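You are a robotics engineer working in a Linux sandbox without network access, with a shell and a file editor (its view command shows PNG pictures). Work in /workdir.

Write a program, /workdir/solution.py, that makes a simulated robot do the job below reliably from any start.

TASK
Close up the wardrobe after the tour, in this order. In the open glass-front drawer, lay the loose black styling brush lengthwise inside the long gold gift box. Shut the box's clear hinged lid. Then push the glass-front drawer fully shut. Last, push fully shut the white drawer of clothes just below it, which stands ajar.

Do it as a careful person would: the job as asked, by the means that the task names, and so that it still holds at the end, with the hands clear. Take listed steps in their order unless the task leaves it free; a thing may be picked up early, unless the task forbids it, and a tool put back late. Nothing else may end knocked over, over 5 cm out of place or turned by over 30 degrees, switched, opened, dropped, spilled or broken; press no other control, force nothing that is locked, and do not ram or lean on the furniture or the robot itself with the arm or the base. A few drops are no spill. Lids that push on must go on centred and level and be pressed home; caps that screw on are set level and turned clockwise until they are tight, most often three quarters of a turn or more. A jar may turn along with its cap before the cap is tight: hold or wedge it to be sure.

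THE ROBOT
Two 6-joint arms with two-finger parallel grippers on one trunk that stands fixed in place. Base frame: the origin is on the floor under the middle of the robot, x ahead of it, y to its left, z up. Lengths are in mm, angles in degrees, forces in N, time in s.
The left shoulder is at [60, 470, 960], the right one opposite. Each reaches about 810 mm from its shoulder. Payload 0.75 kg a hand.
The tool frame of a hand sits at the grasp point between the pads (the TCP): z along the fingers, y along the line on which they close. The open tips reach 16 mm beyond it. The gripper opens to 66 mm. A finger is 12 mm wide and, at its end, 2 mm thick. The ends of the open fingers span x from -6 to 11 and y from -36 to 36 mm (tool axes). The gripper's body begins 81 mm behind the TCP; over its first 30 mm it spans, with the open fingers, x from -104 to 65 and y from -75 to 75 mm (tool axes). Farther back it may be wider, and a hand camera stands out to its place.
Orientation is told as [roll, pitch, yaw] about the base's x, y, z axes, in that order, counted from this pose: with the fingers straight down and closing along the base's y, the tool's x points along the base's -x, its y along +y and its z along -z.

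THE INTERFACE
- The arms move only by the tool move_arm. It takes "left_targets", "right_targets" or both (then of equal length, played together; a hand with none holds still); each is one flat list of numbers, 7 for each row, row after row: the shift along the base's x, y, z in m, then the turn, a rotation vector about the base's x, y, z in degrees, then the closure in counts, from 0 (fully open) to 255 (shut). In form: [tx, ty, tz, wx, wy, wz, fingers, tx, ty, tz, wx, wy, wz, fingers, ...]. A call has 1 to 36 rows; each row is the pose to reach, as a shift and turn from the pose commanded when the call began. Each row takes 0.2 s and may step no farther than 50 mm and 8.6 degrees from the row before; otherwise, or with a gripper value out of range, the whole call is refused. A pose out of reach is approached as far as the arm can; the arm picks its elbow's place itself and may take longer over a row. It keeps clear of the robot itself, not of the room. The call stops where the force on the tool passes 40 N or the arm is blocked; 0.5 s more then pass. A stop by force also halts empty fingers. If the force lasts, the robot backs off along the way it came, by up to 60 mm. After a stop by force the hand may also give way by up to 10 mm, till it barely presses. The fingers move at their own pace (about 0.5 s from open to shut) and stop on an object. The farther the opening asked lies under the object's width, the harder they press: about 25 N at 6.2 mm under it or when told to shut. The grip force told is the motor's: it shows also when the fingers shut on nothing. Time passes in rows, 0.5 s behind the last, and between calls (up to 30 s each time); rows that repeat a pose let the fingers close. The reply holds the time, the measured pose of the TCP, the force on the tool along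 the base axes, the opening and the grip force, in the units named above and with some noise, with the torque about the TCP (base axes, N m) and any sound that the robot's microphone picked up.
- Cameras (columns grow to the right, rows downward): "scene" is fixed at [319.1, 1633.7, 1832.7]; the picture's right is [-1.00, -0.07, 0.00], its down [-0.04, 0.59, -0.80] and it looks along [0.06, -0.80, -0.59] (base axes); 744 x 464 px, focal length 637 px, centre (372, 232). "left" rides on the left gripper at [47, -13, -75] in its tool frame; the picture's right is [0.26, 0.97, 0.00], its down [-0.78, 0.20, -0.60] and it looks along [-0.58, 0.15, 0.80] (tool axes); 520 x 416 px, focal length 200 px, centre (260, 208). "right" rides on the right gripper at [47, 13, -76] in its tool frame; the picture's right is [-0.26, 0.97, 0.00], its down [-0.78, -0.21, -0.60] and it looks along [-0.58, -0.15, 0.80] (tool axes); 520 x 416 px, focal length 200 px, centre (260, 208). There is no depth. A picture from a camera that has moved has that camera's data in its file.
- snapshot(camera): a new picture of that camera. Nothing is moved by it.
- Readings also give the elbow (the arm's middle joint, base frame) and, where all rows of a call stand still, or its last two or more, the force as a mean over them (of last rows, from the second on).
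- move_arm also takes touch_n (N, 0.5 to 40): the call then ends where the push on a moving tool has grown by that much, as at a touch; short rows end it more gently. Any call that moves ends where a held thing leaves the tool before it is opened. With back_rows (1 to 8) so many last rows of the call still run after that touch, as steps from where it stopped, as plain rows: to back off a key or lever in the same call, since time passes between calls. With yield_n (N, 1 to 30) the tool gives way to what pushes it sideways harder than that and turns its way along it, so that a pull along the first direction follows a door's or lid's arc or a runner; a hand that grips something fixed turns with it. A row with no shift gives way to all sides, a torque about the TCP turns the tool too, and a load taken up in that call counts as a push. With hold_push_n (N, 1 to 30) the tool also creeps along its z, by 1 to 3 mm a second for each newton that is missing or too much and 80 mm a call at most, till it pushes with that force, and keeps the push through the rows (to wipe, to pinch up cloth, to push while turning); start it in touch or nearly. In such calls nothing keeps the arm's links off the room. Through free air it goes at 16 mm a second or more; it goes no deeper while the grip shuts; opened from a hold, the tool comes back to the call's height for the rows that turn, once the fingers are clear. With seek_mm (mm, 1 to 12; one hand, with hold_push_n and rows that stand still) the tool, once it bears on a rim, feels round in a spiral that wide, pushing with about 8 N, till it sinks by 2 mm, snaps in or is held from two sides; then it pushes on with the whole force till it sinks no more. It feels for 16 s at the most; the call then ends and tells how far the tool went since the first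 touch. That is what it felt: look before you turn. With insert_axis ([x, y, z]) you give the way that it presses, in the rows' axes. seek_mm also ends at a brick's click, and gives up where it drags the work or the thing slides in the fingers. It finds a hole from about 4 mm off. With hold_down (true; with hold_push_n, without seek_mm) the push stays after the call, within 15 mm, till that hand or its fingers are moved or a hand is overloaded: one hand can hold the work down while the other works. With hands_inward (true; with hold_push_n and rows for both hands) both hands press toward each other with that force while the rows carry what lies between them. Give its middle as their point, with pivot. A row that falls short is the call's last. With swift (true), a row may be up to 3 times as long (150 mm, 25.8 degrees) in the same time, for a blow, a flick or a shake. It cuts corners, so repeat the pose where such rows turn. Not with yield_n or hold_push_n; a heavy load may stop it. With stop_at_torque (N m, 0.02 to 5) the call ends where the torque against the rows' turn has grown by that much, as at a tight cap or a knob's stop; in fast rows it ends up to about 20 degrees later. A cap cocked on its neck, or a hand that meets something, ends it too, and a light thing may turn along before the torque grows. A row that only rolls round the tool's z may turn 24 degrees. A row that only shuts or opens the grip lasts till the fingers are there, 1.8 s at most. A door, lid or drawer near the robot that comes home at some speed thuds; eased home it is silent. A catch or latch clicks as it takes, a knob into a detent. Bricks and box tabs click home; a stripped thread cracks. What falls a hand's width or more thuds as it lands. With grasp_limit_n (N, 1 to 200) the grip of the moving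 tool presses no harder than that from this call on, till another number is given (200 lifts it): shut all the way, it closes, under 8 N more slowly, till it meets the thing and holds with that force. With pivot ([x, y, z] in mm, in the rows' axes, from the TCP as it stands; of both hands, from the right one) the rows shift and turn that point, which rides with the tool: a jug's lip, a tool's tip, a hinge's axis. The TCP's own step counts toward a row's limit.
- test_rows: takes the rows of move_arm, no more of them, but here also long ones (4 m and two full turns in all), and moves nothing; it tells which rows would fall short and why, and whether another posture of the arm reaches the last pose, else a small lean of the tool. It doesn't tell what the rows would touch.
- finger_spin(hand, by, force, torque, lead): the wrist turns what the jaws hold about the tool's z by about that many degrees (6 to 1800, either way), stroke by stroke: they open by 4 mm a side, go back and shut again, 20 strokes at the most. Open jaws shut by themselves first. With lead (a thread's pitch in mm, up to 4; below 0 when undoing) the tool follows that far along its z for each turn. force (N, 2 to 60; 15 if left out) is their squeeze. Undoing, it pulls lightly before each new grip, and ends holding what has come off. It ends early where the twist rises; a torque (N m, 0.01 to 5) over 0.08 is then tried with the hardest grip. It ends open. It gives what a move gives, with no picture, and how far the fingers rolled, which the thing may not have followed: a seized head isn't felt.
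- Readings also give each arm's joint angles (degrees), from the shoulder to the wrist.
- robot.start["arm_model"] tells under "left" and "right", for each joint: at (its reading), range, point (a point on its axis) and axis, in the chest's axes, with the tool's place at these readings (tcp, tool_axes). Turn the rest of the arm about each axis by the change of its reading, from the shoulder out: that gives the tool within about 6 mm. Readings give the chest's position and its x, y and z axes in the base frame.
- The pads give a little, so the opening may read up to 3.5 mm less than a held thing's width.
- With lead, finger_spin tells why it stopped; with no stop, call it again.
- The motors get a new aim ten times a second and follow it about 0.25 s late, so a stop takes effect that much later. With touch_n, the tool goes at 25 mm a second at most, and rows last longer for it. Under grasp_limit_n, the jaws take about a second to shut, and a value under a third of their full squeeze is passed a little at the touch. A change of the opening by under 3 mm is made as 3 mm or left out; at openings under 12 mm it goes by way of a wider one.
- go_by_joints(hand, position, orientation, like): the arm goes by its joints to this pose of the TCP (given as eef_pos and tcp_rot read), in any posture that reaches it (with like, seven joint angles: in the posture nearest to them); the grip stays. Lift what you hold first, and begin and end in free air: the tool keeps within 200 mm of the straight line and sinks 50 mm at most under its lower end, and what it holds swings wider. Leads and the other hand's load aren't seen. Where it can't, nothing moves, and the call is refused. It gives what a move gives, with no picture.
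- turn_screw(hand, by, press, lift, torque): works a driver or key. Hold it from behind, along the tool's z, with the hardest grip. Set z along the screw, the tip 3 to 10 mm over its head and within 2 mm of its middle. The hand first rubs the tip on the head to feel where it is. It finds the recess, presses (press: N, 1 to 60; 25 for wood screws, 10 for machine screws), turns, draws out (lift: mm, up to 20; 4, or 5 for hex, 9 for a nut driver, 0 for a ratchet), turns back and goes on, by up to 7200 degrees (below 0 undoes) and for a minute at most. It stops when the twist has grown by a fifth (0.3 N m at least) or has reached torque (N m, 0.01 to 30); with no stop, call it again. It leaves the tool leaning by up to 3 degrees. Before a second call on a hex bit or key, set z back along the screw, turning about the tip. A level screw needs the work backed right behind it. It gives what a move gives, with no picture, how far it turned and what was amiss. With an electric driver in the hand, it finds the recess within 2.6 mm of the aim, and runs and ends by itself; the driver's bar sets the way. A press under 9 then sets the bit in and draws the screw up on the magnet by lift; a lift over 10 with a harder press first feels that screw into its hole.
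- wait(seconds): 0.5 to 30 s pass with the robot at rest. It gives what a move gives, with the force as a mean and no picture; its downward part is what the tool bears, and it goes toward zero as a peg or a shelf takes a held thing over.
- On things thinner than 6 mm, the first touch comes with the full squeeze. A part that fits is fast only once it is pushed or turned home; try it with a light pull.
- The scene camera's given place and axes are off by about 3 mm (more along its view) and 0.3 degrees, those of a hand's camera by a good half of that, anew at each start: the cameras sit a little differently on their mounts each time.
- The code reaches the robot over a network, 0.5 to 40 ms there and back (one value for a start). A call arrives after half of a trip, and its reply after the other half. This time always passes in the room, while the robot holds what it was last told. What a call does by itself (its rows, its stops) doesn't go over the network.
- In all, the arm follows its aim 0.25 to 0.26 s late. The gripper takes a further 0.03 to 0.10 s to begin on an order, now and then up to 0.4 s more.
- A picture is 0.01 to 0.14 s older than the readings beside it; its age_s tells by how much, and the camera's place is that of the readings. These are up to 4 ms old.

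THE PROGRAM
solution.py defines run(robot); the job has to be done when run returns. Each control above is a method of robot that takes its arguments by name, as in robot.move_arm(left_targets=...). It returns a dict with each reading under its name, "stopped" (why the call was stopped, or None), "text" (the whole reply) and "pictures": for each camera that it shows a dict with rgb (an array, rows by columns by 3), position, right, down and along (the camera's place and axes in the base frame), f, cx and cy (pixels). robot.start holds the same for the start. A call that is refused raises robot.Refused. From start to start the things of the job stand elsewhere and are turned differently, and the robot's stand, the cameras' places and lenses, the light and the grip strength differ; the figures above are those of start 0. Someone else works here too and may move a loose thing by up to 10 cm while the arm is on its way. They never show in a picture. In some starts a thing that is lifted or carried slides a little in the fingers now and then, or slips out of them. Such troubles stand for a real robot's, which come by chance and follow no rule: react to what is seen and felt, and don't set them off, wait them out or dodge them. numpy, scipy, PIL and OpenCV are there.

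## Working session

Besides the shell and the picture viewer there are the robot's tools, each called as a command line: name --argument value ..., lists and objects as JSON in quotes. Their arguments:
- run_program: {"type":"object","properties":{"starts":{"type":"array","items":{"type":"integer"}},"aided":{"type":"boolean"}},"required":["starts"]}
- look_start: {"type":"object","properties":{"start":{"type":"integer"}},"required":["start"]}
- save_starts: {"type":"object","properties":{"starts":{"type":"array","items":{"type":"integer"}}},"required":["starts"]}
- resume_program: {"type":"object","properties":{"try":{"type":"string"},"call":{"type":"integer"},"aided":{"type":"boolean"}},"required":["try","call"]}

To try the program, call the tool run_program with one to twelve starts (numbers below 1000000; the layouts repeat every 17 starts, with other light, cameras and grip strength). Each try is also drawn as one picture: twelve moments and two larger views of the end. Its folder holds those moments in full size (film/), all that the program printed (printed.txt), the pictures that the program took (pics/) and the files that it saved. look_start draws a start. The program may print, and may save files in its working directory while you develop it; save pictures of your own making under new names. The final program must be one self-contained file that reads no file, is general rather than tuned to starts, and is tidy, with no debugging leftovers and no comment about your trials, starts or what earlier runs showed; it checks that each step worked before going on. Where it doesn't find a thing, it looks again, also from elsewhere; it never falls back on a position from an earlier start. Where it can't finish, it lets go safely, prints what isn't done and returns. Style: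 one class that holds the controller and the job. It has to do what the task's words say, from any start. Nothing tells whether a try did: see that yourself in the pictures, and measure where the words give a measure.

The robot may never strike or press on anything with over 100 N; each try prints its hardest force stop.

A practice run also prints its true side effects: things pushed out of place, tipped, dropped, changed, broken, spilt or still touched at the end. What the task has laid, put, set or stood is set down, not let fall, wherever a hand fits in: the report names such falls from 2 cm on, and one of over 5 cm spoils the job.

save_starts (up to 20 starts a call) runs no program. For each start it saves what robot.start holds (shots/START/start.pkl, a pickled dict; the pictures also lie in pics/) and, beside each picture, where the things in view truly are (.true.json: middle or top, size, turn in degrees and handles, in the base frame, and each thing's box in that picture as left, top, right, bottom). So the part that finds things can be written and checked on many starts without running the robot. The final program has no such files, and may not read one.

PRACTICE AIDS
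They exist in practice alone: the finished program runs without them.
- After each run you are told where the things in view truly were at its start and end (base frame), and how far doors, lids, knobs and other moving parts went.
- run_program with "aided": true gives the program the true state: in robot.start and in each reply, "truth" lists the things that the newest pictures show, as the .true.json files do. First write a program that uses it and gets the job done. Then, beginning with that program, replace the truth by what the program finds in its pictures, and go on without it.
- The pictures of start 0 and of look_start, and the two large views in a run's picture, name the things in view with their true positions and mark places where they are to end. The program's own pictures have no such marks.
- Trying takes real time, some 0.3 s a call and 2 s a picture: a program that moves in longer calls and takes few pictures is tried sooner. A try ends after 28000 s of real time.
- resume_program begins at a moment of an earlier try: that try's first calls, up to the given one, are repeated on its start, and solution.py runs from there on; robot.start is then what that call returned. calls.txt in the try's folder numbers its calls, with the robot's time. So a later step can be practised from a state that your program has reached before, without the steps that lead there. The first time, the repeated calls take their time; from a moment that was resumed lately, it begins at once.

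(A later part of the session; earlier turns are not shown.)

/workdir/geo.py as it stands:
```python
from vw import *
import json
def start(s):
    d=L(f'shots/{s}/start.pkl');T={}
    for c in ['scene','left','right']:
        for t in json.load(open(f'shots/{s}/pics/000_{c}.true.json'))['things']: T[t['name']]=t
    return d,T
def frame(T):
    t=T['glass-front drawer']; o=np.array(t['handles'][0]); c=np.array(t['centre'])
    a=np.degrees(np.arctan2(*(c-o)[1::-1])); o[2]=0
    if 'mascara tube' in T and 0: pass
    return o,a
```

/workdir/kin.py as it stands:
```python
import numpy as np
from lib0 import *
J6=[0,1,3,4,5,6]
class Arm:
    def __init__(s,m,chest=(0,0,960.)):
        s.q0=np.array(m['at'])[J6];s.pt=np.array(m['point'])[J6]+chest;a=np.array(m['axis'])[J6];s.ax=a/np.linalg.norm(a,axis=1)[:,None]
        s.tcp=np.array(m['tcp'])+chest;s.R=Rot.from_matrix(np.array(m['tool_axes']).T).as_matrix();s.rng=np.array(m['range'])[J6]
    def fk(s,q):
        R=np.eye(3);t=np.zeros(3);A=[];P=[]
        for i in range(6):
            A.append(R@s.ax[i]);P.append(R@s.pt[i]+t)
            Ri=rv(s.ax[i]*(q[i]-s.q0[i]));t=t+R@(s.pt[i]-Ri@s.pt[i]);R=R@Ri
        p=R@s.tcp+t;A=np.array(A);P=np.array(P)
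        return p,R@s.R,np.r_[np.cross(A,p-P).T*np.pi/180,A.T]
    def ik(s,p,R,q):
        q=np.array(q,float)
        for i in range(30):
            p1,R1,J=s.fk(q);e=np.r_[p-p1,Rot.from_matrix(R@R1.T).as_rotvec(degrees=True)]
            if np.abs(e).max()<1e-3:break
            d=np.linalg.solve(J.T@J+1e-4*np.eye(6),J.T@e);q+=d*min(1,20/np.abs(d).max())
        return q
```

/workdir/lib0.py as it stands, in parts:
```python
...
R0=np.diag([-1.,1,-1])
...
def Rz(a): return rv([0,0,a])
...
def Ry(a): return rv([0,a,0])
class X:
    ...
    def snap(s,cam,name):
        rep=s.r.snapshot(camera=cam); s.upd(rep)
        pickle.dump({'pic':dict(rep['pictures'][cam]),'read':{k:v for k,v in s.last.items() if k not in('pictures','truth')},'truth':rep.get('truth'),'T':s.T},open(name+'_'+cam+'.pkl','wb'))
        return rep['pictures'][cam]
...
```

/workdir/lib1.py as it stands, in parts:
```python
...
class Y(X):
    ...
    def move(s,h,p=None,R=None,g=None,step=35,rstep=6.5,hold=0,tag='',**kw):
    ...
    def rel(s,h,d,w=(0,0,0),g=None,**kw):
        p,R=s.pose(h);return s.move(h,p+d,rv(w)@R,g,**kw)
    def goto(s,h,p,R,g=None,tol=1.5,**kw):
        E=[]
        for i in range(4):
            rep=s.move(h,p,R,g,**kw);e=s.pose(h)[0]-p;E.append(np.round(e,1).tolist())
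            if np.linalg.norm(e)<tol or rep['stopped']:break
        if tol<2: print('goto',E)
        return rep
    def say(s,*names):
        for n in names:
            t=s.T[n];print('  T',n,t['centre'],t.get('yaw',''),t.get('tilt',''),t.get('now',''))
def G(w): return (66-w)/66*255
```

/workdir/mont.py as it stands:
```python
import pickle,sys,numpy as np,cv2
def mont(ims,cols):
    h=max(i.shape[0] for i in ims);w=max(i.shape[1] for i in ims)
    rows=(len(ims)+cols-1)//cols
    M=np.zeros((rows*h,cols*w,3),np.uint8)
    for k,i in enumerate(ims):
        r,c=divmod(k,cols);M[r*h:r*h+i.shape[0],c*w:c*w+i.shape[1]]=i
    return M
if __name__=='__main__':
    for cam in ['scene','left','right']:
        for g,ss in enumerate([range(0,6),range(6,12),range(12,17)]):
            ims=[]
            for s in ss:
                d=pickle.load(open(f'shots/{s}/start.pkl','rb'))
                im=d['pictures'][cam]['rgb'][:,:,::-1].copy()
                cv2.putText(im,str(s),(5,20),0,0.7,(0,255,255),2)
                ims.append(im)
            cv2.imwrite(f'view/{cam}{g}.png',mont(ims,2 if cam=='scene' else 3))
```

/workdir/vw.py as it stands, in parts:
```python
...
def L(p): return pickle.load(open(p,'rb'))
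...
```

View /workdir/view/m5.png

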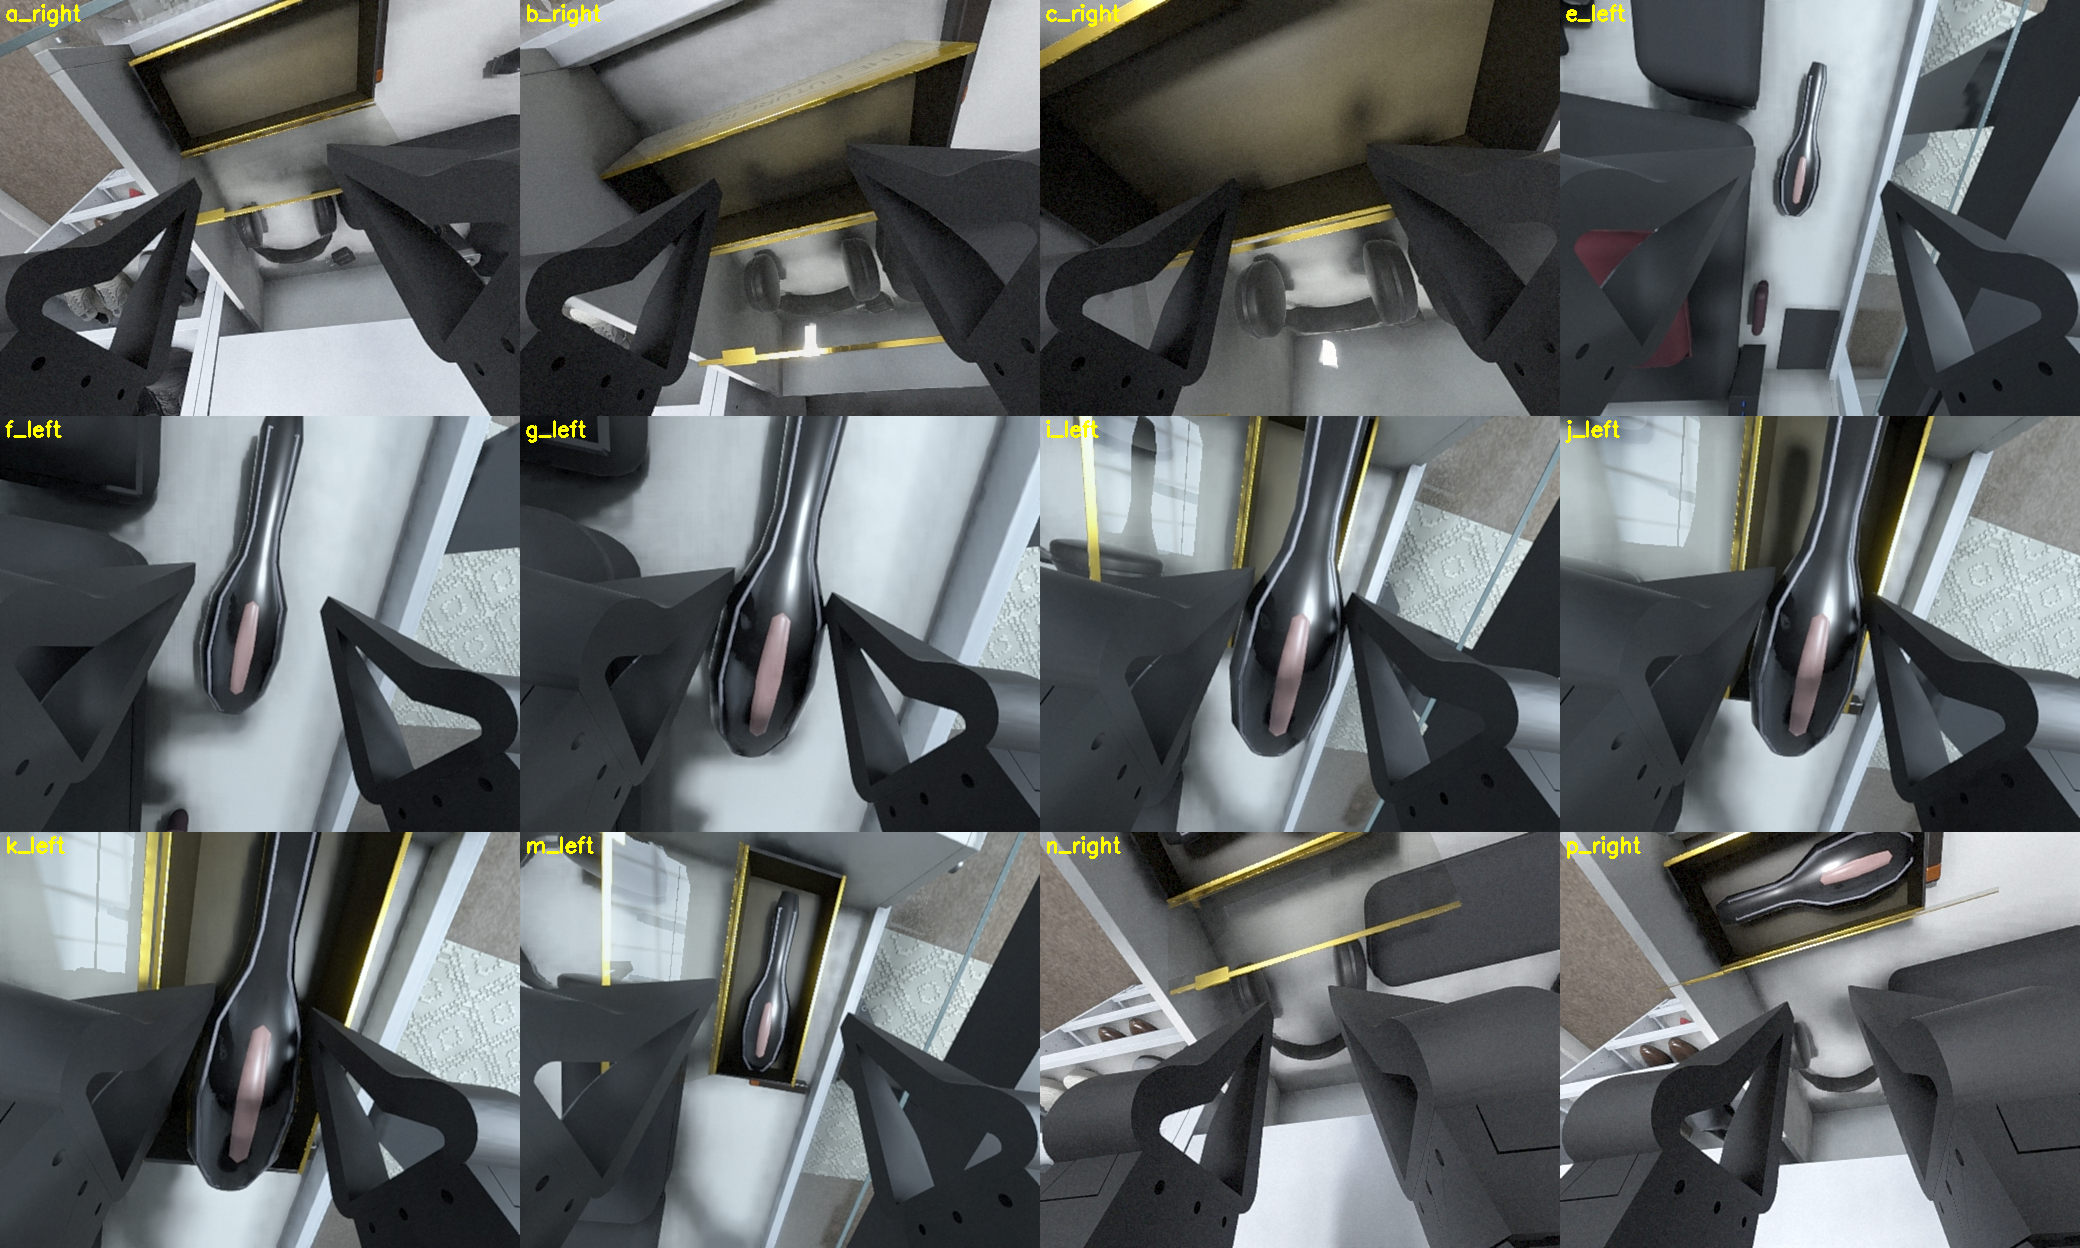

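View /workdir/view/m12.png

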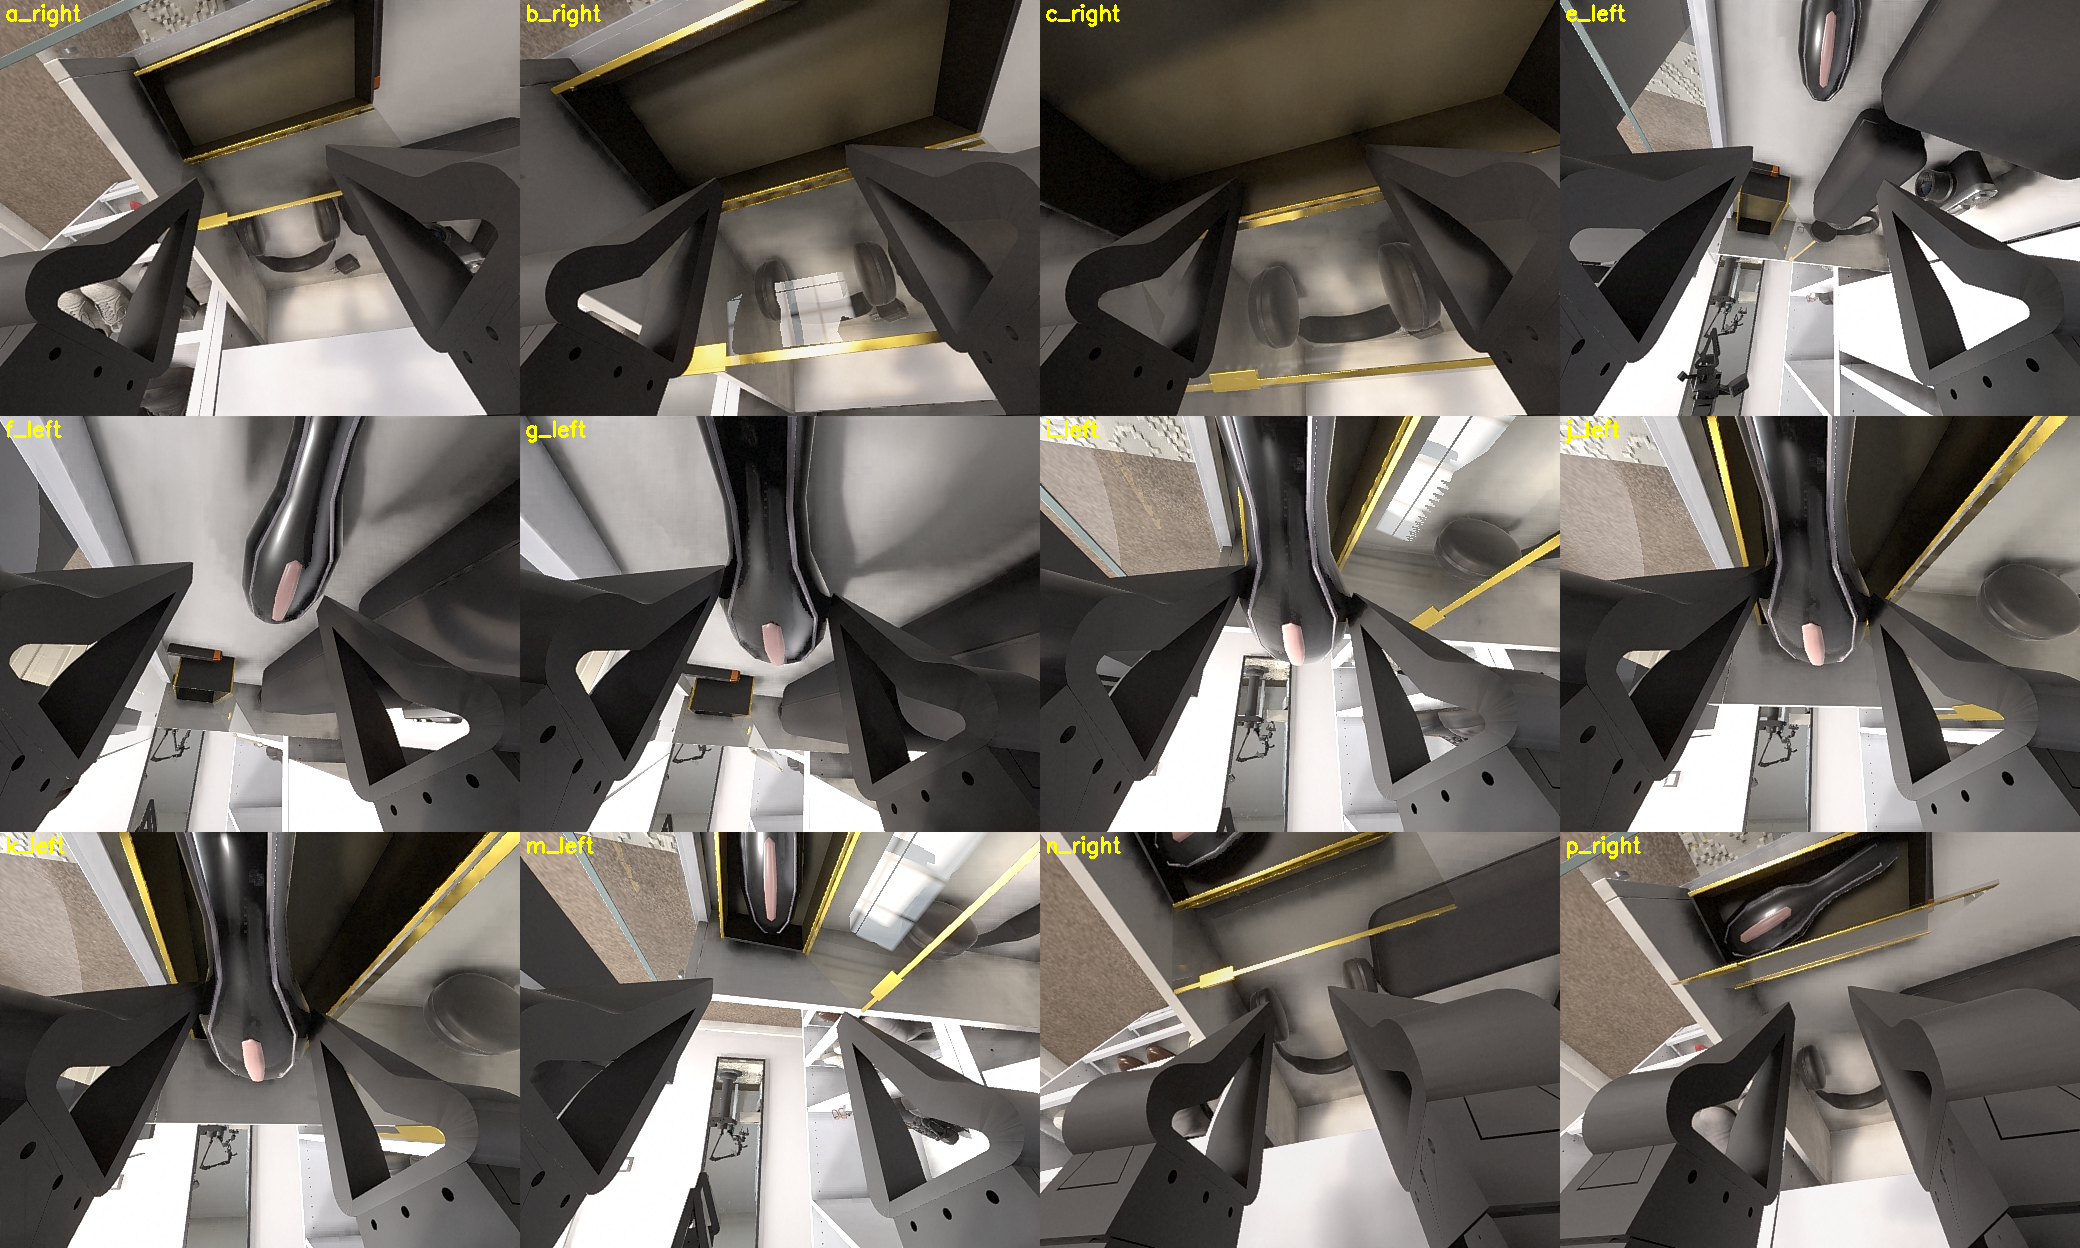

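```bash
cd /workdir; python3 -c "
from vw import *
for s in (5,12):
  for n in ['a_right','b_right','c_right','e_left','f_left','g_left','h_left']:
    d=L(f'runs/007_start{s}/{n}.pkl');T=d['T'];print(s,n,d['read']['time'],T['gift box'],T['gift box lid'].get('now'),T['styling brush']['centre'],T['styling brush']['yaw'])
"; cat runs/007_start5/calls.txt | head -30; python3 -c "
from geo import *
for s in range(17):
    d,T=start(s);o,a=frame(T);b=T['styling brush'] if 'styling brush' in T else None;c=np.array(T['gift box']['centre'])
    f=lambda p: np.round(Rz(-a)@(np.array(p)-o))[:2]
    print(s,o[:2],round(a,1),'box',c[:2],f(c),round(T['gift box']['yaw']+90-a,1),'brush',b and (b['centre'][:2],f(b['centre']),round(b['yaw']-a)), np.round(d['pictures']['scene']['position']))
"
```

```text
5 a_right 3.9 {'name': 'gift box', 'centre': [329.0, -141.0, 717.0], 'size': [218.0, 94.0, 62.0], 'yaw': -87.0, 'tilt': 0, 'foot_top_z': [686.0, 748.0]} 110.0 [375.0, 210.0, 705.0] -89.0
5 b_right 7.5 {'name': 'gift box', 'centre': [376.0, -146.0, 717.0], 'size': [218.0, 94.0, 62.0], 'yaw': -85.0, 'tilt': 0, 'foot_top_z': [686.0, 748.0]} 130.0 [375.0, 210.0, 705.0] -89.0
5 c_right 12.8 {'name': 'gift box', 'centre': [376.0, -146.0, 717.0], 'size': [218.0, 94.0, 62.0], 'yaw': -85.0, 'tilt': 0, 'foot_top_z': [686.0, 748.0]} 130.0 [375.0, 210.0, 705.0] -89.0
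5 e_left 21.1 {'name': 'gift box', 'centre': [376.0, -146.0, 717.0], 'size': [218.0, 94.0, 62.0], 'yaw': -85.0, 'tilt': 0, 'foot_top_z': [686.0, 748.0]} 130.0 [375.0, 210.0, 705.0] -89.0
5 f_left 24.1 {'name': 'gift box', 'centre': [376.0, -146.0, 717.0], 'size': [218.0, 94.0, 62.0], 'yaw': -85.0, 'tilt': 0, 'foot_top_z': [686.0, 748.0]} 130.0 [375.0, 210.0, 705.0] -89.0
5 g_left 27.5 {'name': 'gift box', 'centre': [376.0, -146.0, 717.0], 'size': [218.0, 94.0, 62.0], 'yaw': -85.0, 'tilt': 0, 'foot_top_z': [686.0, 748.0]} 130.0 [374.0, 210.0, 705.0] -90.0
5 h_left 29.2 {'name': 'gift box', 'centre': [376.0, -146.0, 717.0], 'size': [218.0, 94.0, 62.0], 'yaw': -85.0, 'tilt': 0, 'foot_top_z': [686.0, 748.0]} 130.0 [373.0, 213.0, 785.0] -90.0
12 a_right 4.2 {'name': 'gift box', 'centre': [325.0, -131.0, 717.0], 'size': [218.0, 94.0, 62.0], 'yaw': -88.0, 'tilt': 0, 'foot_top_z': [686.0, 748.0]} 110.0 [356.0, 277.0, 705.0] 105.0
12 b_right 6.3 {'name': 'gift box', 'centre': [325.0, -131.0, 717.0], 'size': [218.0, 94.0, 62.0], 'yaw': -88.0, 'tilt': 0, 'foot_top_z': [686.0, 748.0]} 110.0 [356.0, 277.0, 705.0] 105.0
12 c_right 11.9 {'name': 'gift box', 'centre': [352.0, -128.0, 729.0], 'size': [218.0, 94.0, 62.0], 'yaw': -90.0, 'tilt': 17, 'foot_top_z': [686.0, 773.0]} 130.0 [356.0, 277.0, 705.0] 105.0
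12 e_left 20.6 {'name': 'gift box', 'centre': [346.0, -128.0, 717.0], 'size': [218.0, 94.0, 62.0], 'yaw': -90.0, 'tilt': 0, 'foot_top_z': [686.0, 748.0]} 130.0 [356.0, 277.0, 705.0] 105.0
12 f_left 24.4 {'name': 'gift box', 'centre': [346.0, -128.0, 717.0], 'size': [218.0, 94.0, 62.0], 'yaw': -90.0, 'tilt': 0, 'foot_top_z': [686.0, 748.0]} 130.0 [356.0, 277.0, 705.0] 105.0
12 g_left 28.6 {'name': 'gift box', 'centre': [346.0, -128.0, 717.0], 'size': [218.0, 94.0, 62.0], 'yaw': -90.0, 'tilt': 0, 'foot_top_z': [686.0, 748.0]} 130.0 [338.0, 267.0, 705.0] 111.0
12 h_left 30.2 {'name': 'gift box', 'centre': [346.0, -128.0, 717.0], 'size': [218.0, 94.0, 62.0], 'yaw': -90.0, 'tilt': 0, 'foot_top_z': [686.0, 748.0]} 130.0 [345.0, 269.0, 788.0] 112.0
1 2.2 s move_arm
2 3.9 s move_arm
3 4.0 s snapshot
4 5.3 s move_arm
5 6.0 s move_arm
6 6.8 s move_arm
7 7.5 s move_arm
8 7.5 s snapshot
9 8.7 s move_arm
10 9.4 s move_arm
11 10.1 s move_arm
12 10.9 s move_arm
13 12.8 s move_arm
14 12.8 s snapshot
15 12.9 s snapshot
16 13.6 s move_arm
17 15.2 s move_arm
18 17.5 s move_arm
19 17.5 s snapshot
20 21.1 s move_arm
21 21.1 s snapshot
22 22.7 s move_arm
23 23.4 s move_arm
24 24.1 s move_arm
25 24.1 s snapshot
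26 25.3 s move_arm
27 26.0 s move_arm
28 27.5 s move_arm
29 27.6 s snapshot
30 29.2 s move_arm
0 [313. 487.] -5.2 box [347. 149.] [  65. -333.] 0.2 brush ([409.0, 519.0], array([93., 41.]), -100) [ 319. 1634. 1833.]
1 [246. 238.] 5.0 box [340. -89.] [  65. -334.] -0.0 brush ([316.0, 295.0], array([75., 51.]), -109) [ 415.  874. 1362.]
2 [261. 202.] 5.2 box [ 356. -124.] [  65. -333.] -0.2 brush ([335.0, 258.0], array([79., 49.]), 127) [ 316.  803. 1408.]
3 [244. 201.] 2.2 box [ 322. -130.] [  65. -334.] -0.2 brush ([359.0, 315.0], array([119., 109.]), 107) [ 388.  915. 1298.]
4 [272. 302.] -3.6 box [315. -35.] [  64. -334.] -0.4 brush ([372.0, 362.0], array([96., 66.]), -75) [ 420.  907. 1376.]
5 [249. 190.] 2.6 box [ 329. -141.] [  65. -334.] 0.4 brush ([375.0, 210.0], array([127.,  14.]), -92) [ 530. -696. 1395.]
6 [254. 206.] 2.2 box [ 332. -125.] [  65. -334.] -0.2 brush ([353.0, 288.0], array([102.,  78.]), 65) [ 420. 1075. 1649.]
7 [234. 236.] 6.5 box [336. -88.] [  65. -333.] -0.5 brush ([298.0, 311.0], array([72., 67.]), 115) [ 133.  815. 1403.]
8 [247. 230.] 2.6 box [ 326. -100.] [  64. -333.] 0.4 brush ([322.0, 278.0], array([77., 45.]), -97) [ 175.  859. 1307.]
9 [230. 258.] 6.3 box [330. -66.] [  64. -333.] -0.3 brush ([302.0, 313.0], array([78., 47.]), 106) [ 221.  816. 1434.]
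10 [236. 240.] 3.0 box [317. -89.] [  63. -333.] -0.0 brush ([340.0, 281.0], array([106.,  35.]), -115) [ 438.  809. 1419.]
11 [254. 194.] 6.9 box [ 391. -131.] [  97. -339.] -0.9 brush ([367.0, 297.0], array([124.,  89.]), 85) [ 625. -606. 1397.]
12 [247. 200.] 2.4 box [ 325. -131.] [  64. -334.] -0.4 brush ([356.0, 277.0], array([112.,  72.]), 103) [ 473.  876. 1298.]
13 [261. 413.] -2.0 box [313.  78.] [  64. -333.] 0.0 brush ([354.0, 492.0], array([90., 82.]), 127) [ 484. 1253. 1640.]
14 [220. 184.] 0.6 box [ 288. -149.] [  64. -334.] 0.4 brush ([337.0, 179.0], array([117.,  -6.]), -103) [ 319.  827. 1291.]
15 [246. 274.] 5.2 box [341. -52.] [  65. -333.] -0.2 brush ([324.0, 340.0], array([84., 59.]), -92) [  91.  882. 1313.]
16 [275. 262.] 5.9 box [373. -63.] [  64. -333.] 0.1 brush ([367.0, 327.0], array([98., 55.]), -114) [ 418. 1222. 1516.]
```

```bash
cd /workdir; python3 -c "
from geo import *
for s in range(17):
    d,T=start(s);print(s,T['gift box lid'],d['right_eef_pos'],d['left_eef_pos'])
" | cut -c1-330; ls runs/007_start5/film; python3 -c "
from vw import *
for n in ['a_right','b_right']:
    d=L(f'runs/007_start5/{n}.pkl');print(d['read']['text'][:900])
"
```

```text
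0 {'name': 'gift box lid', 'centre': [410.0, 142.0, 794.0], 'handles': [[420.0, 72.0, 837.0]], 'moves': 'turns', 'axis': [0.09, 1.0, 0.0], 'pivot': [394.0, 145.0, 749.0], 'now': 110.0, 'shut_open': [0.0, 130.0], 'box': [300, 67, 520, 158]} [354.3, 0.2, 984.9] [290.6, 420.7, 1111.7]
1 {'name': 'gift box lid', 'centre': [403.0, -84.0, 794.0], 'handles': [[426.0, -151.0, 837.0]], 'moves': 'turns', 'axis': [-0.09, 1.0, 0.0], 'pivot': [387.0, -84.0, 749.0], 'now': 110.0, 'shut_open': [0.0, 130.0], 'box': [211, 131, 330, 199]} [288.2, -36.4, 1070.2] [351.6, 227.6, 1078.1]
2 {'name': 'gift box lid', 'centre': [419.0, -119.0, 794.0], 'handles': [[442.0, -186.0, 837.0]], 'moves': 'turns', 'axis': [-0.09, 1.0, 0.0], 'pivot': [402.0, -120.0, 749.0], 'now': 110.0, 'shut_open': [0.0, 130.0], 'box': [217, 134, 356, 224]} [335.4, -114.2, 987.7] [300.6, 188.0, 1111.0]
3 {'name': 'gift box lid', 'centre': [385.0, -128.0, 794.0], 'handles': [[405.0, -197.0, 837.0]], 'moves': 'turns', 'axis': [-0.04, 1.0, 0.0], 'pivot': [369.0, -128.0, 749.0], 'now': 110.0, 'shut_open': [0.0, 130.0], 'box': [220, 140, 332, 208]} [268.3, -110.5, 1066.3] [312.7, 166.4, 1075.0]
4 {'name': 'gift box lid', 'centre': [378.0, -40.0, 794.0], 'handles': [[390.0, -110.0, 837.0]], 'moves': 'turns', 'axis': [0.06, 1.0, 0.0], 'pivot': [362.0, -38.0, 749.0], 'now': 110.0, 'shut_open': [0.0, 130.0], 'box': [155, 101, 332, 177]} [354.1, -3.6, 985.9] [432.2, 352.8, 1020.9]
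5 {'name': 'gift box lid', 'centre': [392.0, -139.0, 794.0], 'handles': [[412.0, -207.0, 837.0]], 'moves': 'turns', 'axis': [-0.05, 1.0, 0.0], 'pivot': [376.0, -138.0, 749.0], 'now': 110.0, 'shut_open': [0.0, 130.0], 'box': [209, 135, 327, 205]} [272.6, -99.9, 1062.2] [323.4, 146.0, 1059.6]
6 {'name': 'gift box lid', 'centre': [395.0, -123.0, 794.0], 'handles': [[414.0, -191.0, 837.0]], 'moves': 'turns', 'axis': [-0.04, 1.0, 0.0], 'pivot': [379.0, -123.0, 749.0], 'now': 110.0, 'shut_open': [0.0, 130.0], 'box': [212, 106, 381, 201]} [329.8, -128.1, 988.1] [293.8, 198.4, 1111.6]
7 {'name': 'gift box lid', 'centre': [399.0, -82.0, 794.0], 'handles': [[423.0, -149.0, 837.0]], 'moves': 'turns', 'axis': [-0.11, 0.99, 0.0], 'pivot': [382.0, -83.0, 749.0], 'now': 110.0, 'shut_open': [0.0, 130.0], 'box': [209, 128, 328, 202]} [286.6, -46.9, 1066.5] [317.5, 272.4, 1116.5]
8 {'name': 'gift box lid', 'centre': [389.0, -98.0, 794.0], 'handles': [[409.0, -166.0, 837.0]], 'moves': 'turns', 'axis': [-0.04, 1.0, 0.0], 'pivot': [373.0, -98.0, 749.0], 'now': 110.0, 'shut_open': [0.0, 130.0], 'box': [179, 102, 332, 178]} [348.3, -62.4, 1014.0] [335.9, 248.5, 1060.1]
9 {'name': 'gift box lid', 'centre': [393.0, -61.0, 794.0], 'handles': [[417.0, -127.0, 837.0]], 'moves': 'turns', 'axis': [-0.11, 0.99, 0.0], 'pivot': [377.0, -61.0, 749.0], 'now': 110.0, 'shut_open': [0.0, 130.0], 'box': [209, 90, 364, 185]} [348.2, -64.4, 1021.6] [402.3, 373.6, 1060.7]
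10 {'name': 'gift box lid', 'centre': [381.0, -87.0, 794.0], 'handles': [[401.0, -155.0, 837.0]], 'moves': 'turns', 'axis': [-0.05, 1.0, 0.0], 'pivot': [364.0, -87.0, 749.0], 'now': 110.0, 'shut_open': [0.0, 130.0], 'box': [196, 87, 364, 167]} [341.0, -94.8, 1013.7] [303.6, 183.8, 1072.1]
11 {'name': 'gift box lid', 'centre': [455.0, -125.0, 793.0], 'handles': [[480.0, -192.0, 836.0]], 'moves': 'turns', 'axis': [-0.1, 0.99, 0.0], 'pivot': [438.0, -126.0, 749.0], 'now': 111.2, 'shut_open': [0.0, 130.0], 'box': [214, 154, 323, 214]} [276.7, -85.5, 1060.8] [349.7, 230.2, 1047.2]
12 {'name': 'gift box lid', 'centre': [389.0, -129.0, 794.0], 'handles': [[408.0, -197.0, 837.0]], 'moves': 'turns', 'axis': [-0.04, 1.0, 0.0], 'pivot': [372.0, -129.0, 749.0], 'now': 110.0, 'shut_open': [0.0, 130.0], 'box': [201, 147, 319, 213]} [280.7, -73.2, 1051.2] [315.8, 160.5, 1042.1]
13 {'name': 'gift box lid', 'centre': [376.0, 74.0, 794.0], 'handles': [[390.0, 5.0, 837.0]], 'moves': 'turns', 'axis': [0.04, 1.0, 0.0], 'pivot': [360.0, 76.0, 749.0], 'now': 110.0, 'shut_open': [0.0, 130.0], 'box': [249, 119, 390, 190]} [290.2, 4.8, 1038.6] [317.9, 431.3, 1045.3]
14 {'name': 'gift box lid', 'centre': [351.0, -150.0, 794.0], 'handles': [[368.0, -218.0, 837.0]], 'moves': 'turns', 'axis': [-0.01, 1.0, 0.0], 'pivot': [335.0, -148.0, 749.0], 'now': 110.0, 'shut_open': [0.0, 130.0], 'box': [210, 119, 331, 184]} [260.5, -127.4, 1072.0] [385.0, 164.0, 987.9]
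15 {'name': 'gift box lid', 'centre': [405.0, -48.0, 794.0], 'handles': [[428.0, -115.0, 837.0]], 'moves': 'turns', 'axis': [-0.09, 1.0, 0.0], 'pivot': [388.0, -48.0, 749.0], 'now': 110.0, 'shut_open': [0.0, 130.0], 'box': [203, 102, 352, 192]} [352.3, -37.6, 1017.8] [329.5, 258.0, 1056.9]
16 {'name': 'gift box lid', 'centre': [436.0, -58.0, 794.0], 'handles': [[460.0, -124.0, 837.0]], 'moves': 'turns', 'axis': [-0.1, 0.99, 0.0], 'pivot': [420.0, -58.0, 749.0], 'now': 110.0, 'shut_open': [0.0, 130.0], 'box': [238, 162, 345, 219]} [283.0, -62.6, 1044.5] [360.1, 273.1, 1085.4]
00_0s.png
01_11s.png
02_13s.png
03_23s.png
04_29s.png
05_36s.png
06_40s.png
07_45s.png
08_57s.png
09_62s.png
10_64s.png
11_66s.png
time: 3.9
left_eef_pos: [329.2, 401.2, 1050.1]
left_tcp_rot: [-0.5, 0.3, 0.1]
left_contact_force: [12.3, -5.0, 7.0]
left_torque: [0.23, 0.44, 0.02]
left_width: 65.9
left_gripper_force: 0.1
left_joint angles: [14.0, -15.2, 0.0, 108.1, 0.5, 87.3, 14.0]
left_elbow: [38.9, 475.1, 1265.1]
right_eef_pos: [346.0, -143.6, 899.6]
right_tcp_rot: [-0.1, -3.4, 2.7]
right_contact_force: [1.7, 1.9, 6.0]
right_torque: [-0.19, 0.3, -0.07]
right_width: 65.9
right_gripper_force: 0.0
right_joint angles: [50.0, 18.9, 0.0, 95.8, -2.9, 63.1, 48.4]
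right_elbow: [159.1, -351.9, 1223.9]
right joints allow a turn about the tool's z of: [120.0, -220.0]
chest position: [0.1, 0.0, 959.9]
chest axes: [[1.0, 0.0, 0.0], [0.0, 1.0, 0.0], [0.0, 0.0, 1.0]]
time: 7.5
left_eef_pos: [329.2, 401.3, 1050.1]
left_tcp_rot: [-0.5, 0.3, 0.1]
left_contact_force: [13.8, -3.8, 5.9]
left_torque: [0.21, 0.42, 0.03]
left_width: 65.9
left_gripper_force: 0.0
left_joint angles: [14.0, -15.2, 0.0, 108.1, 0.5, 87.3, 14.0]
left_elbow: [38.9, 475.1, 1265.1]
right_eef_pos: [348.5, -139.6, 790.6]
right_tcp_rot: [0.2, -4.1, 2.2]
right_contact_force: [0.5, -1.8, -8.0]
right_torque: [0.06, -0.11, 0.12]
right_width: 65.9
right_gripper_force: 0.1
right_joint angles: [50.2, 30.5, 0.0, 100.9, -4.0, 45.9, 50.6]
right_elbow: [189.7, -314.0, 1188.0]
right joints allow a turn about the tool's z of: [120.0, -220.0]
chest position: [0.1, 0.0, 959.9]
chest axes: [[1.0, 0.0, 0.0], [0.0, 1.0, 0.0], [0.0, 0.0, 1.0]]
```

View /workdir/runs/007_start5/film.png

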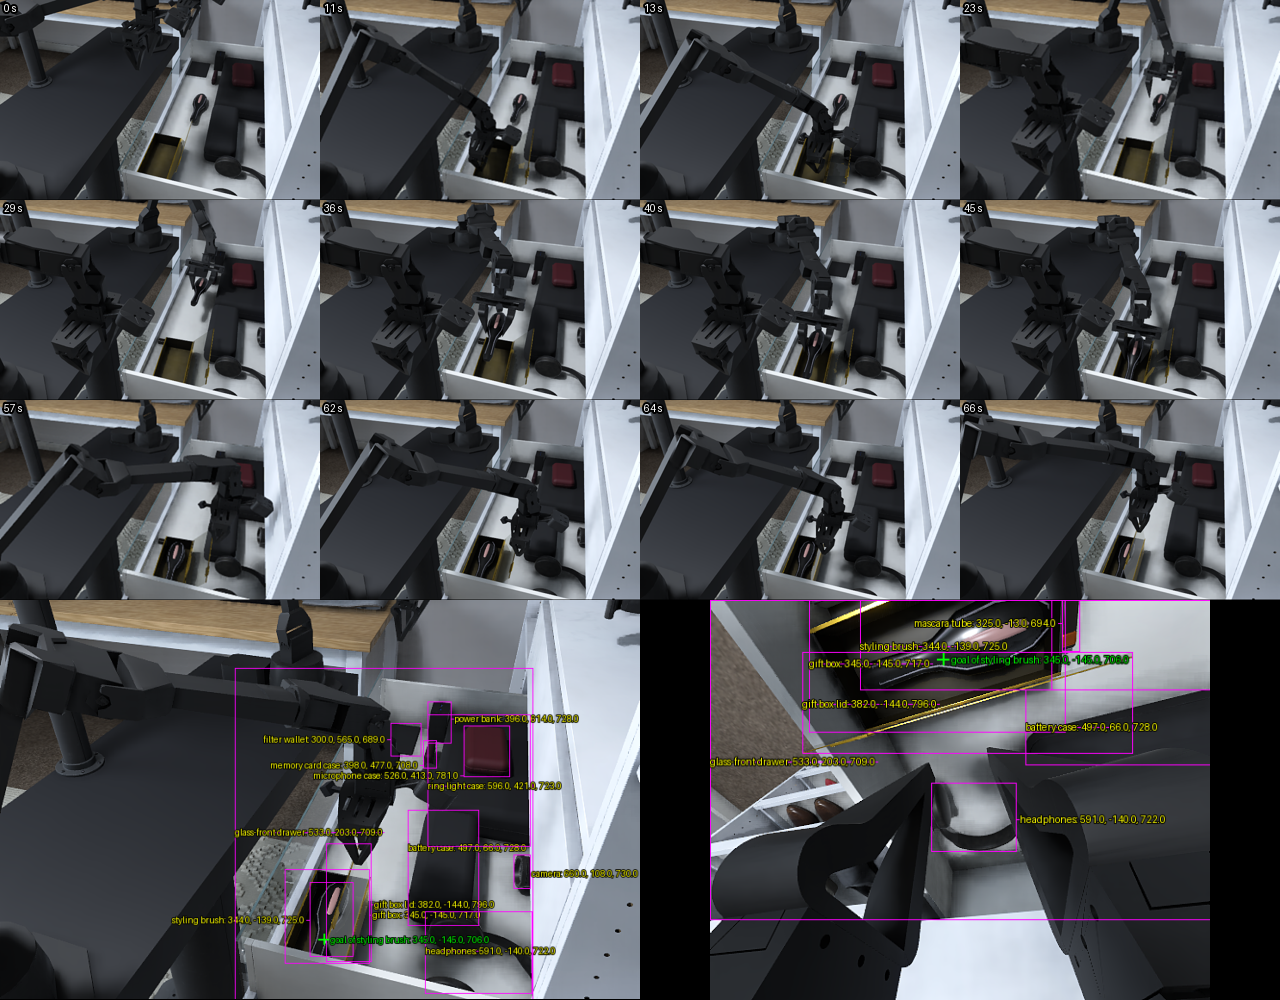

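```bash
cd /workdir; sed -n 50,75p runs/007_start5/calls.txt | tr '\n' ';'; python3 -c "
from geo import *
d,T=start(5)
for k in T:
  if 'drawer' in k: print(T[k])
print(d['arm_model']['left'])
"
cat > exp7.py <<'E'
def run(robot):
    if 'arm_model' not in robot.start:
        print(list(robot.start))
        d=pickle.load(open('/workdir/shots/5/start.pkl','rb'));robot.start['arm_model']=d['arm_model']
    x=Y(robot);x.snap('scene','a');o,a=x.frame();x.say('gift box','gift box lid','styling brush')
    D=lambda u,v,z: o+Rz(a)@np.array([u,v,z],float)
    c=np.array(x.T['gift box']['centre']);a2=x.T['gift box']['yaw']+90;B=lambda u,v,z: np.r_[c[:2],0]+Rz(a2)@np.array([u,v,z],float)
    h='right';R=Rz(a2)@Ry(15)@R0;tip=R@[5,0,16]
    x.goto(h,B(135,0,900),R,g=G(30),tol=5)
    x.goto(h,B(130,0,805)-tip,R,tol=3)
    for th,r in [(130,90),(115,84),(100,80),(85,78),(70,76),(55,74),(40,72),(25,70),(10,70),(2,70)]:
        t=np.radians(th);x.move(h,B(47-r*np.cos(t)+2*np.sin(t),0,749+r*np.sin(t))-tip+(Rz(a2)@[8,0,-10] if th==130 else 0),R,step=10,tag='!lid%d'%th);x.snap('scene','o%d'%th);x.say('gift box','gift box lid')
    x.snap(h,'p')
    x.rel(h,[0,0,-8],step=4,tag='!press');x.snap('scene','q');x.say('gift box','gift box lid')
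    x.rel(h,[0,0,-8],step=4,tag='!press');x.snap('scene','q');x.say('gift box','gift box lid')
    x.rel(h,[0,0,60]);x.snap(h,'r');x.rel(h,[0,0,80]);x.snap(h,'s');x.snap('scene','s');x.say('gift box','gift box lid')
    x.move(h,[250,-400,1000],R0,g=0)
    h='left';v=(Rz(-a)@(np.array([0,250,0])-o))[1]+10
    Rl=lambda l: Rz(a)@Ry(-l)@R0
    R=Rl(30);x.goto(h,D(-35,v,920),R,g=G(30),tol=5);x.snap(h,'t');x.goto(h,D(-35,v,830),R,tol=3,tag='!down');x.snap(h,'u')
    for u in (0,30,90,150,210,270,320,340,350,360,370):
        x.move(h,D(u-8,v,825),Rl(30+30*min(1,u/250)),step=15,tag='!push%d'%u);x.snap('scene','v%d'%u);x.say('glass-front drawer','gift box')
    x.snap(h,'w');x.move(h,D(200,v,825),Rl(60));x.snap(h,'x')
    x.move(h,D(220,v,610),Rl(60),tag='!low');x.snap(h,'y')
    name=[k for k in x.T if 'sweater' in k and 'drawer' in k][0]
    for u in (260,290,320,345,355,365,375):
        x.move(h,D(u-13,v,610),Rl(60),step=15,tag='!push%d'%u);x.snap('scene','z%d'%u);x.say(name)
    x.snap(h,'z');x.move(h,D(220,v,610),Rl(60));x.snap(h,'za');x.move(h,D(220,v,900),Rl(45));x.snap(h,'zb');x.snap('scene','zb');x.say(name,'glass-front drawer')
E
(cat lib0.py; tail -n +3 kin.py; cat lib1.py exp7.py) > solution.py
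```

```text
50 45.0 s move_arm;51 45.1 s snapshot;52 45.1 s snapshot;53 45.9 s move_arm;54 47.4 s move_arm;55 47.4 s snapshot;56 49.2 s move_arm;57 50.1 s move_arm;58 50.1 s snapshot;59 54.1 s move_arm;60 56.6 s move_arm;61 57.4 s move_arm;62 58.1 s move_arm;63 58.8 s move_arm;64 58.8 s snapshot;65 60.0 s move_arm;66 60.7 s move_arm;67 62.2 s move_arm;68 62.3 s snapshot;69 63.6 s move_arm;70 63.6 s snapshot;71 64.8 s move_arm;72 64.8 s snapshot;73 66.0 s move_arm;74 66.0 s snapshot;{'name': 'glass-front drawer', 'centre': [533.0, 203.0, 709.0], 'handles': [[249.0, 190.0, 826.0]], 'moves': 'slides', 'axis': [-1.0, -0.05, 0.0], 'now': 360.0, 'shut_open': [0.0, 420.0], 'box': [142, 0, 520, 280]}
{'at': [50.92, 12.0, 0.0, 74.53, -0.02, 94.21, 50.9], 'range': [[-175.0, 175.0], [-104.0, 70.0], [0.0, 0.0], [2.0, 178.0], [-175.0, 175.0], [-105.0, 126.0], [-175.0, 175.0]], 'point': [[60.0, 470.0, -48.1], [60.0, 470.0, 0.0], [60.0, 470.0, 0.0], [136.0, 376.3, 281.1], [261.9, 221.4, 293.2], [324.8, 143.9, 299.2], [324.0, 145.0, 194.5]], 'axis': [[0.0, 0.0, -1.0], [0.7763, 0.6304, 0.0], [0.0, 0.0, 0.0], [0.7763, 0.6304, 0.0], [-0.6292, 0.7749, -0.0605], [0.7763, 0.6304, 0.0004], [0.0078, -0.0103, 0.9999]], 'slides': [False, False, False, False, False, False, False], 'tcp': [323.3, 145.9, 99.5], 'tool_axes': [[-1.0, -0.0005, 0.007], [-0.0005, 0.9999, 0.0103], [-0.007, 0.0103, -0.9999]]}
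```

resume_program --try "007_start5" --call 59 --aided true

```text
start 5: the program ran to its end; ended at 108 s after 85 calls; force stops 8, the hardest at 70 N; side effects: none; picture: runs/008_start5/film.png
truly, at the start (base frame, mm): styling brush middle [375.0, 210.0, 705.0], turned -89.0 degrees; gift box middle [329.0, -141.0, 717.0], turned -87.0 degrees; gift box lid middle [392.0, -139.0, 794.0], turned to 110.0 degrees (shut 0.0, open 130.0); glass-front drawer middle [533.0, 203.0, 709.0], slid to 360.0 (shut 0.0, open 420.0); mascara tube middle [325.0, -13.0, 694.0], turned -86.0 degrees; battery case middle [497.0, 66.0, 728.0], turned -86.0 degrees; microphone case middle [526.0, 413.0, 781.0], turned -83.0 degrees; headphones middle [591.0, -140.0, 722.0], turned -87.0 degrees
truly, at the end (base frame, mm): styling brush middle [735.0, -118.0, 725.0], turned -85.0 degrees; gift box middle [735.0, -125.0, 717.0], turned -85.0 degrees; gift box lid middle [812.0, -119.0, 786.0], turned to 130.0 degrees (shut 0.0, open 130.0); glass-front drawer middle [892.0, 219.0, 709.0], slid to -0.0 (shut 0.0, open 420.0); sweater drawer middle [838.0, 217.0, 523.0], slid to 16.6 (shut 0.0, open 420.0); sock drawer middle [854.0, 217.0, 912.0], slid to 0.0 (shut 0.0, open 420.0); memory card case middle [758.0, 493.0, 708.0], turned -87.0 degrees; mascara tube middle [685.0, 3.0, 694.0], turned -86.0 degrees; filter wallet middle [659.0, 582.0, 689.0], turned -87.0 degrees; folded sweatshirt middle [732.0, 260.0, 561.0], turned -87.0 degrees
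truly, parts that move: gift box lid turns from 0 (shut) to 130 (open) degrees: 110 at the start, 110 to 130 on the way, 130 at the end; glass-front drawer slides from 0 (shut) to 420 (open) mm: 360 at the start, -0 to 360 on the way, -0 at the end; sock drawer slides from 0 (shut) to 420 (open) mm: 0 at the start, 0 to 0 on the way, 0 at the end; sweater drawer slides from 0 (shut) to 420 (open) mm: 90 at the start, 16.6 to 90 on the way, 16.6 at the end; loungewear drawer slides from 0 (shut) to 420 (open) mm: 0 at the start, 0 to 0 on the way, 0 at the end
he force on the tool passed its limit a ['stopped in row 2 (left hand): the force on the tool passed its limit at 56 N (the readings are from after the stop); the commanded pose is now the measured one']
  T glass-front drawer [892.0, 219.0, 709.0]   -0.0
  T gift box [735.0, -125.0, 717.0] -85.0 0 
!low l t 96.5 [460.8, 280.1, 697.7] [0.4, -60.0, 2.3] F [-5.4, 2.8, 11.2] w 30.1  ['left hand out of reach, approached as far as the arm can: row 5 (row 5: joint 6 at its end (1 is at the shoulder); short by 22.0 mm and 1.0 degrees)']
!push260 l t 97.8 [472.2, 280.3, 666.7] [1.9, -60.2, 1.2] F [-5.9, 2.9, 10.3] w 30.1  ['left hand out of reach, approached as far as the arm can: row 3 (row 3: joint 6 at its end (1 is at the shoulder); short by 8.0 mm and 1.0 degrees)']
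  T sweater drawer [764.0, 213.0, 523.0]   90.0
!push290 l t 99.6 [517.5, 282.6, 611.3] [0.5, -60.2, 2.3] F [-13.1, 3.6, 16.1] w 30.1  
  T sweater drawer [794.0, 215.0, 523.0]   60.3
!push320 l t 100.6 [525.7, 283.2, 609.3] [0.3, -59.6, 2.2] F [-13.0, 3.6, 12.9] w 29.9  ['left hand out of reach, approached as far as the arm can: row 2 (row 2: joint 2 at its end (1 is at the shoulder); short by 12.0 mm and 0.0 degrees)']
  T sweater drawer [802.0, 215.0, 523.0]   52.0
!push345 l t 101.6 [543.2, 284.7, 610.1] [-0.5, -59.3, 2.6] F [-13.1, 3.3, 12.6] w 29.9  ['left hand out of reach, approached as far as the arm can: row 2 (row 2: joint 2 at its end (1 is at the shoulder); short by 7.0 mm and 0.0 degrees)']
  T sweater drawer [820.0, 216.0, 523.0]   34.2
!push355 l t 102.6 [548.9, 285.3, 610.5] [0.2, -59.1, 1.8] F [-13.4, 3.5, 11.2] w 29.8  ['left hand out of reach, approached as far as the arm can: row 1 (row 1: joint 2 at its end (1 is at the shoulder); short by 8.0 mm and 0.0 degrees)']
  T sweater drawer [826.0, 216.0, 523.0]   28.2
!push365 l t 103.4 [553.7, 285.4, 611.0] [0.1, -58.9, 2.1] F [-14.2, 3.1, 11.4] w 29.9  ['left hand out of reach, approached as far as the arm can: row 1 (row 1: joint 2 at its end (1 is at the shoulder); short by 7.0 mm and 0.0 degrees)']
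  T sweater drawer [831.0, 216.0, 523.0]   23.8
!push375 l t 104.2 [560.5, 286.4, 611.8] [0.2, -58.8, 2.1] F [-14.3, 3.6, 11.4] w 29.8  ['left hand out of reach, approached as far as the arm can: row 1 (row 1: joint 2 at its end (1 is at the shoulder); short by 8.0 mm and 0.0 degrees)']
  T sweater drawer [838.0, 217.0, 523.0]   16.8
  T sweater drawer [838.0, 217.0, 523.0]   16.6
  T glass-front drawer [892.0, 219.0, 709.0]   -0.0
```

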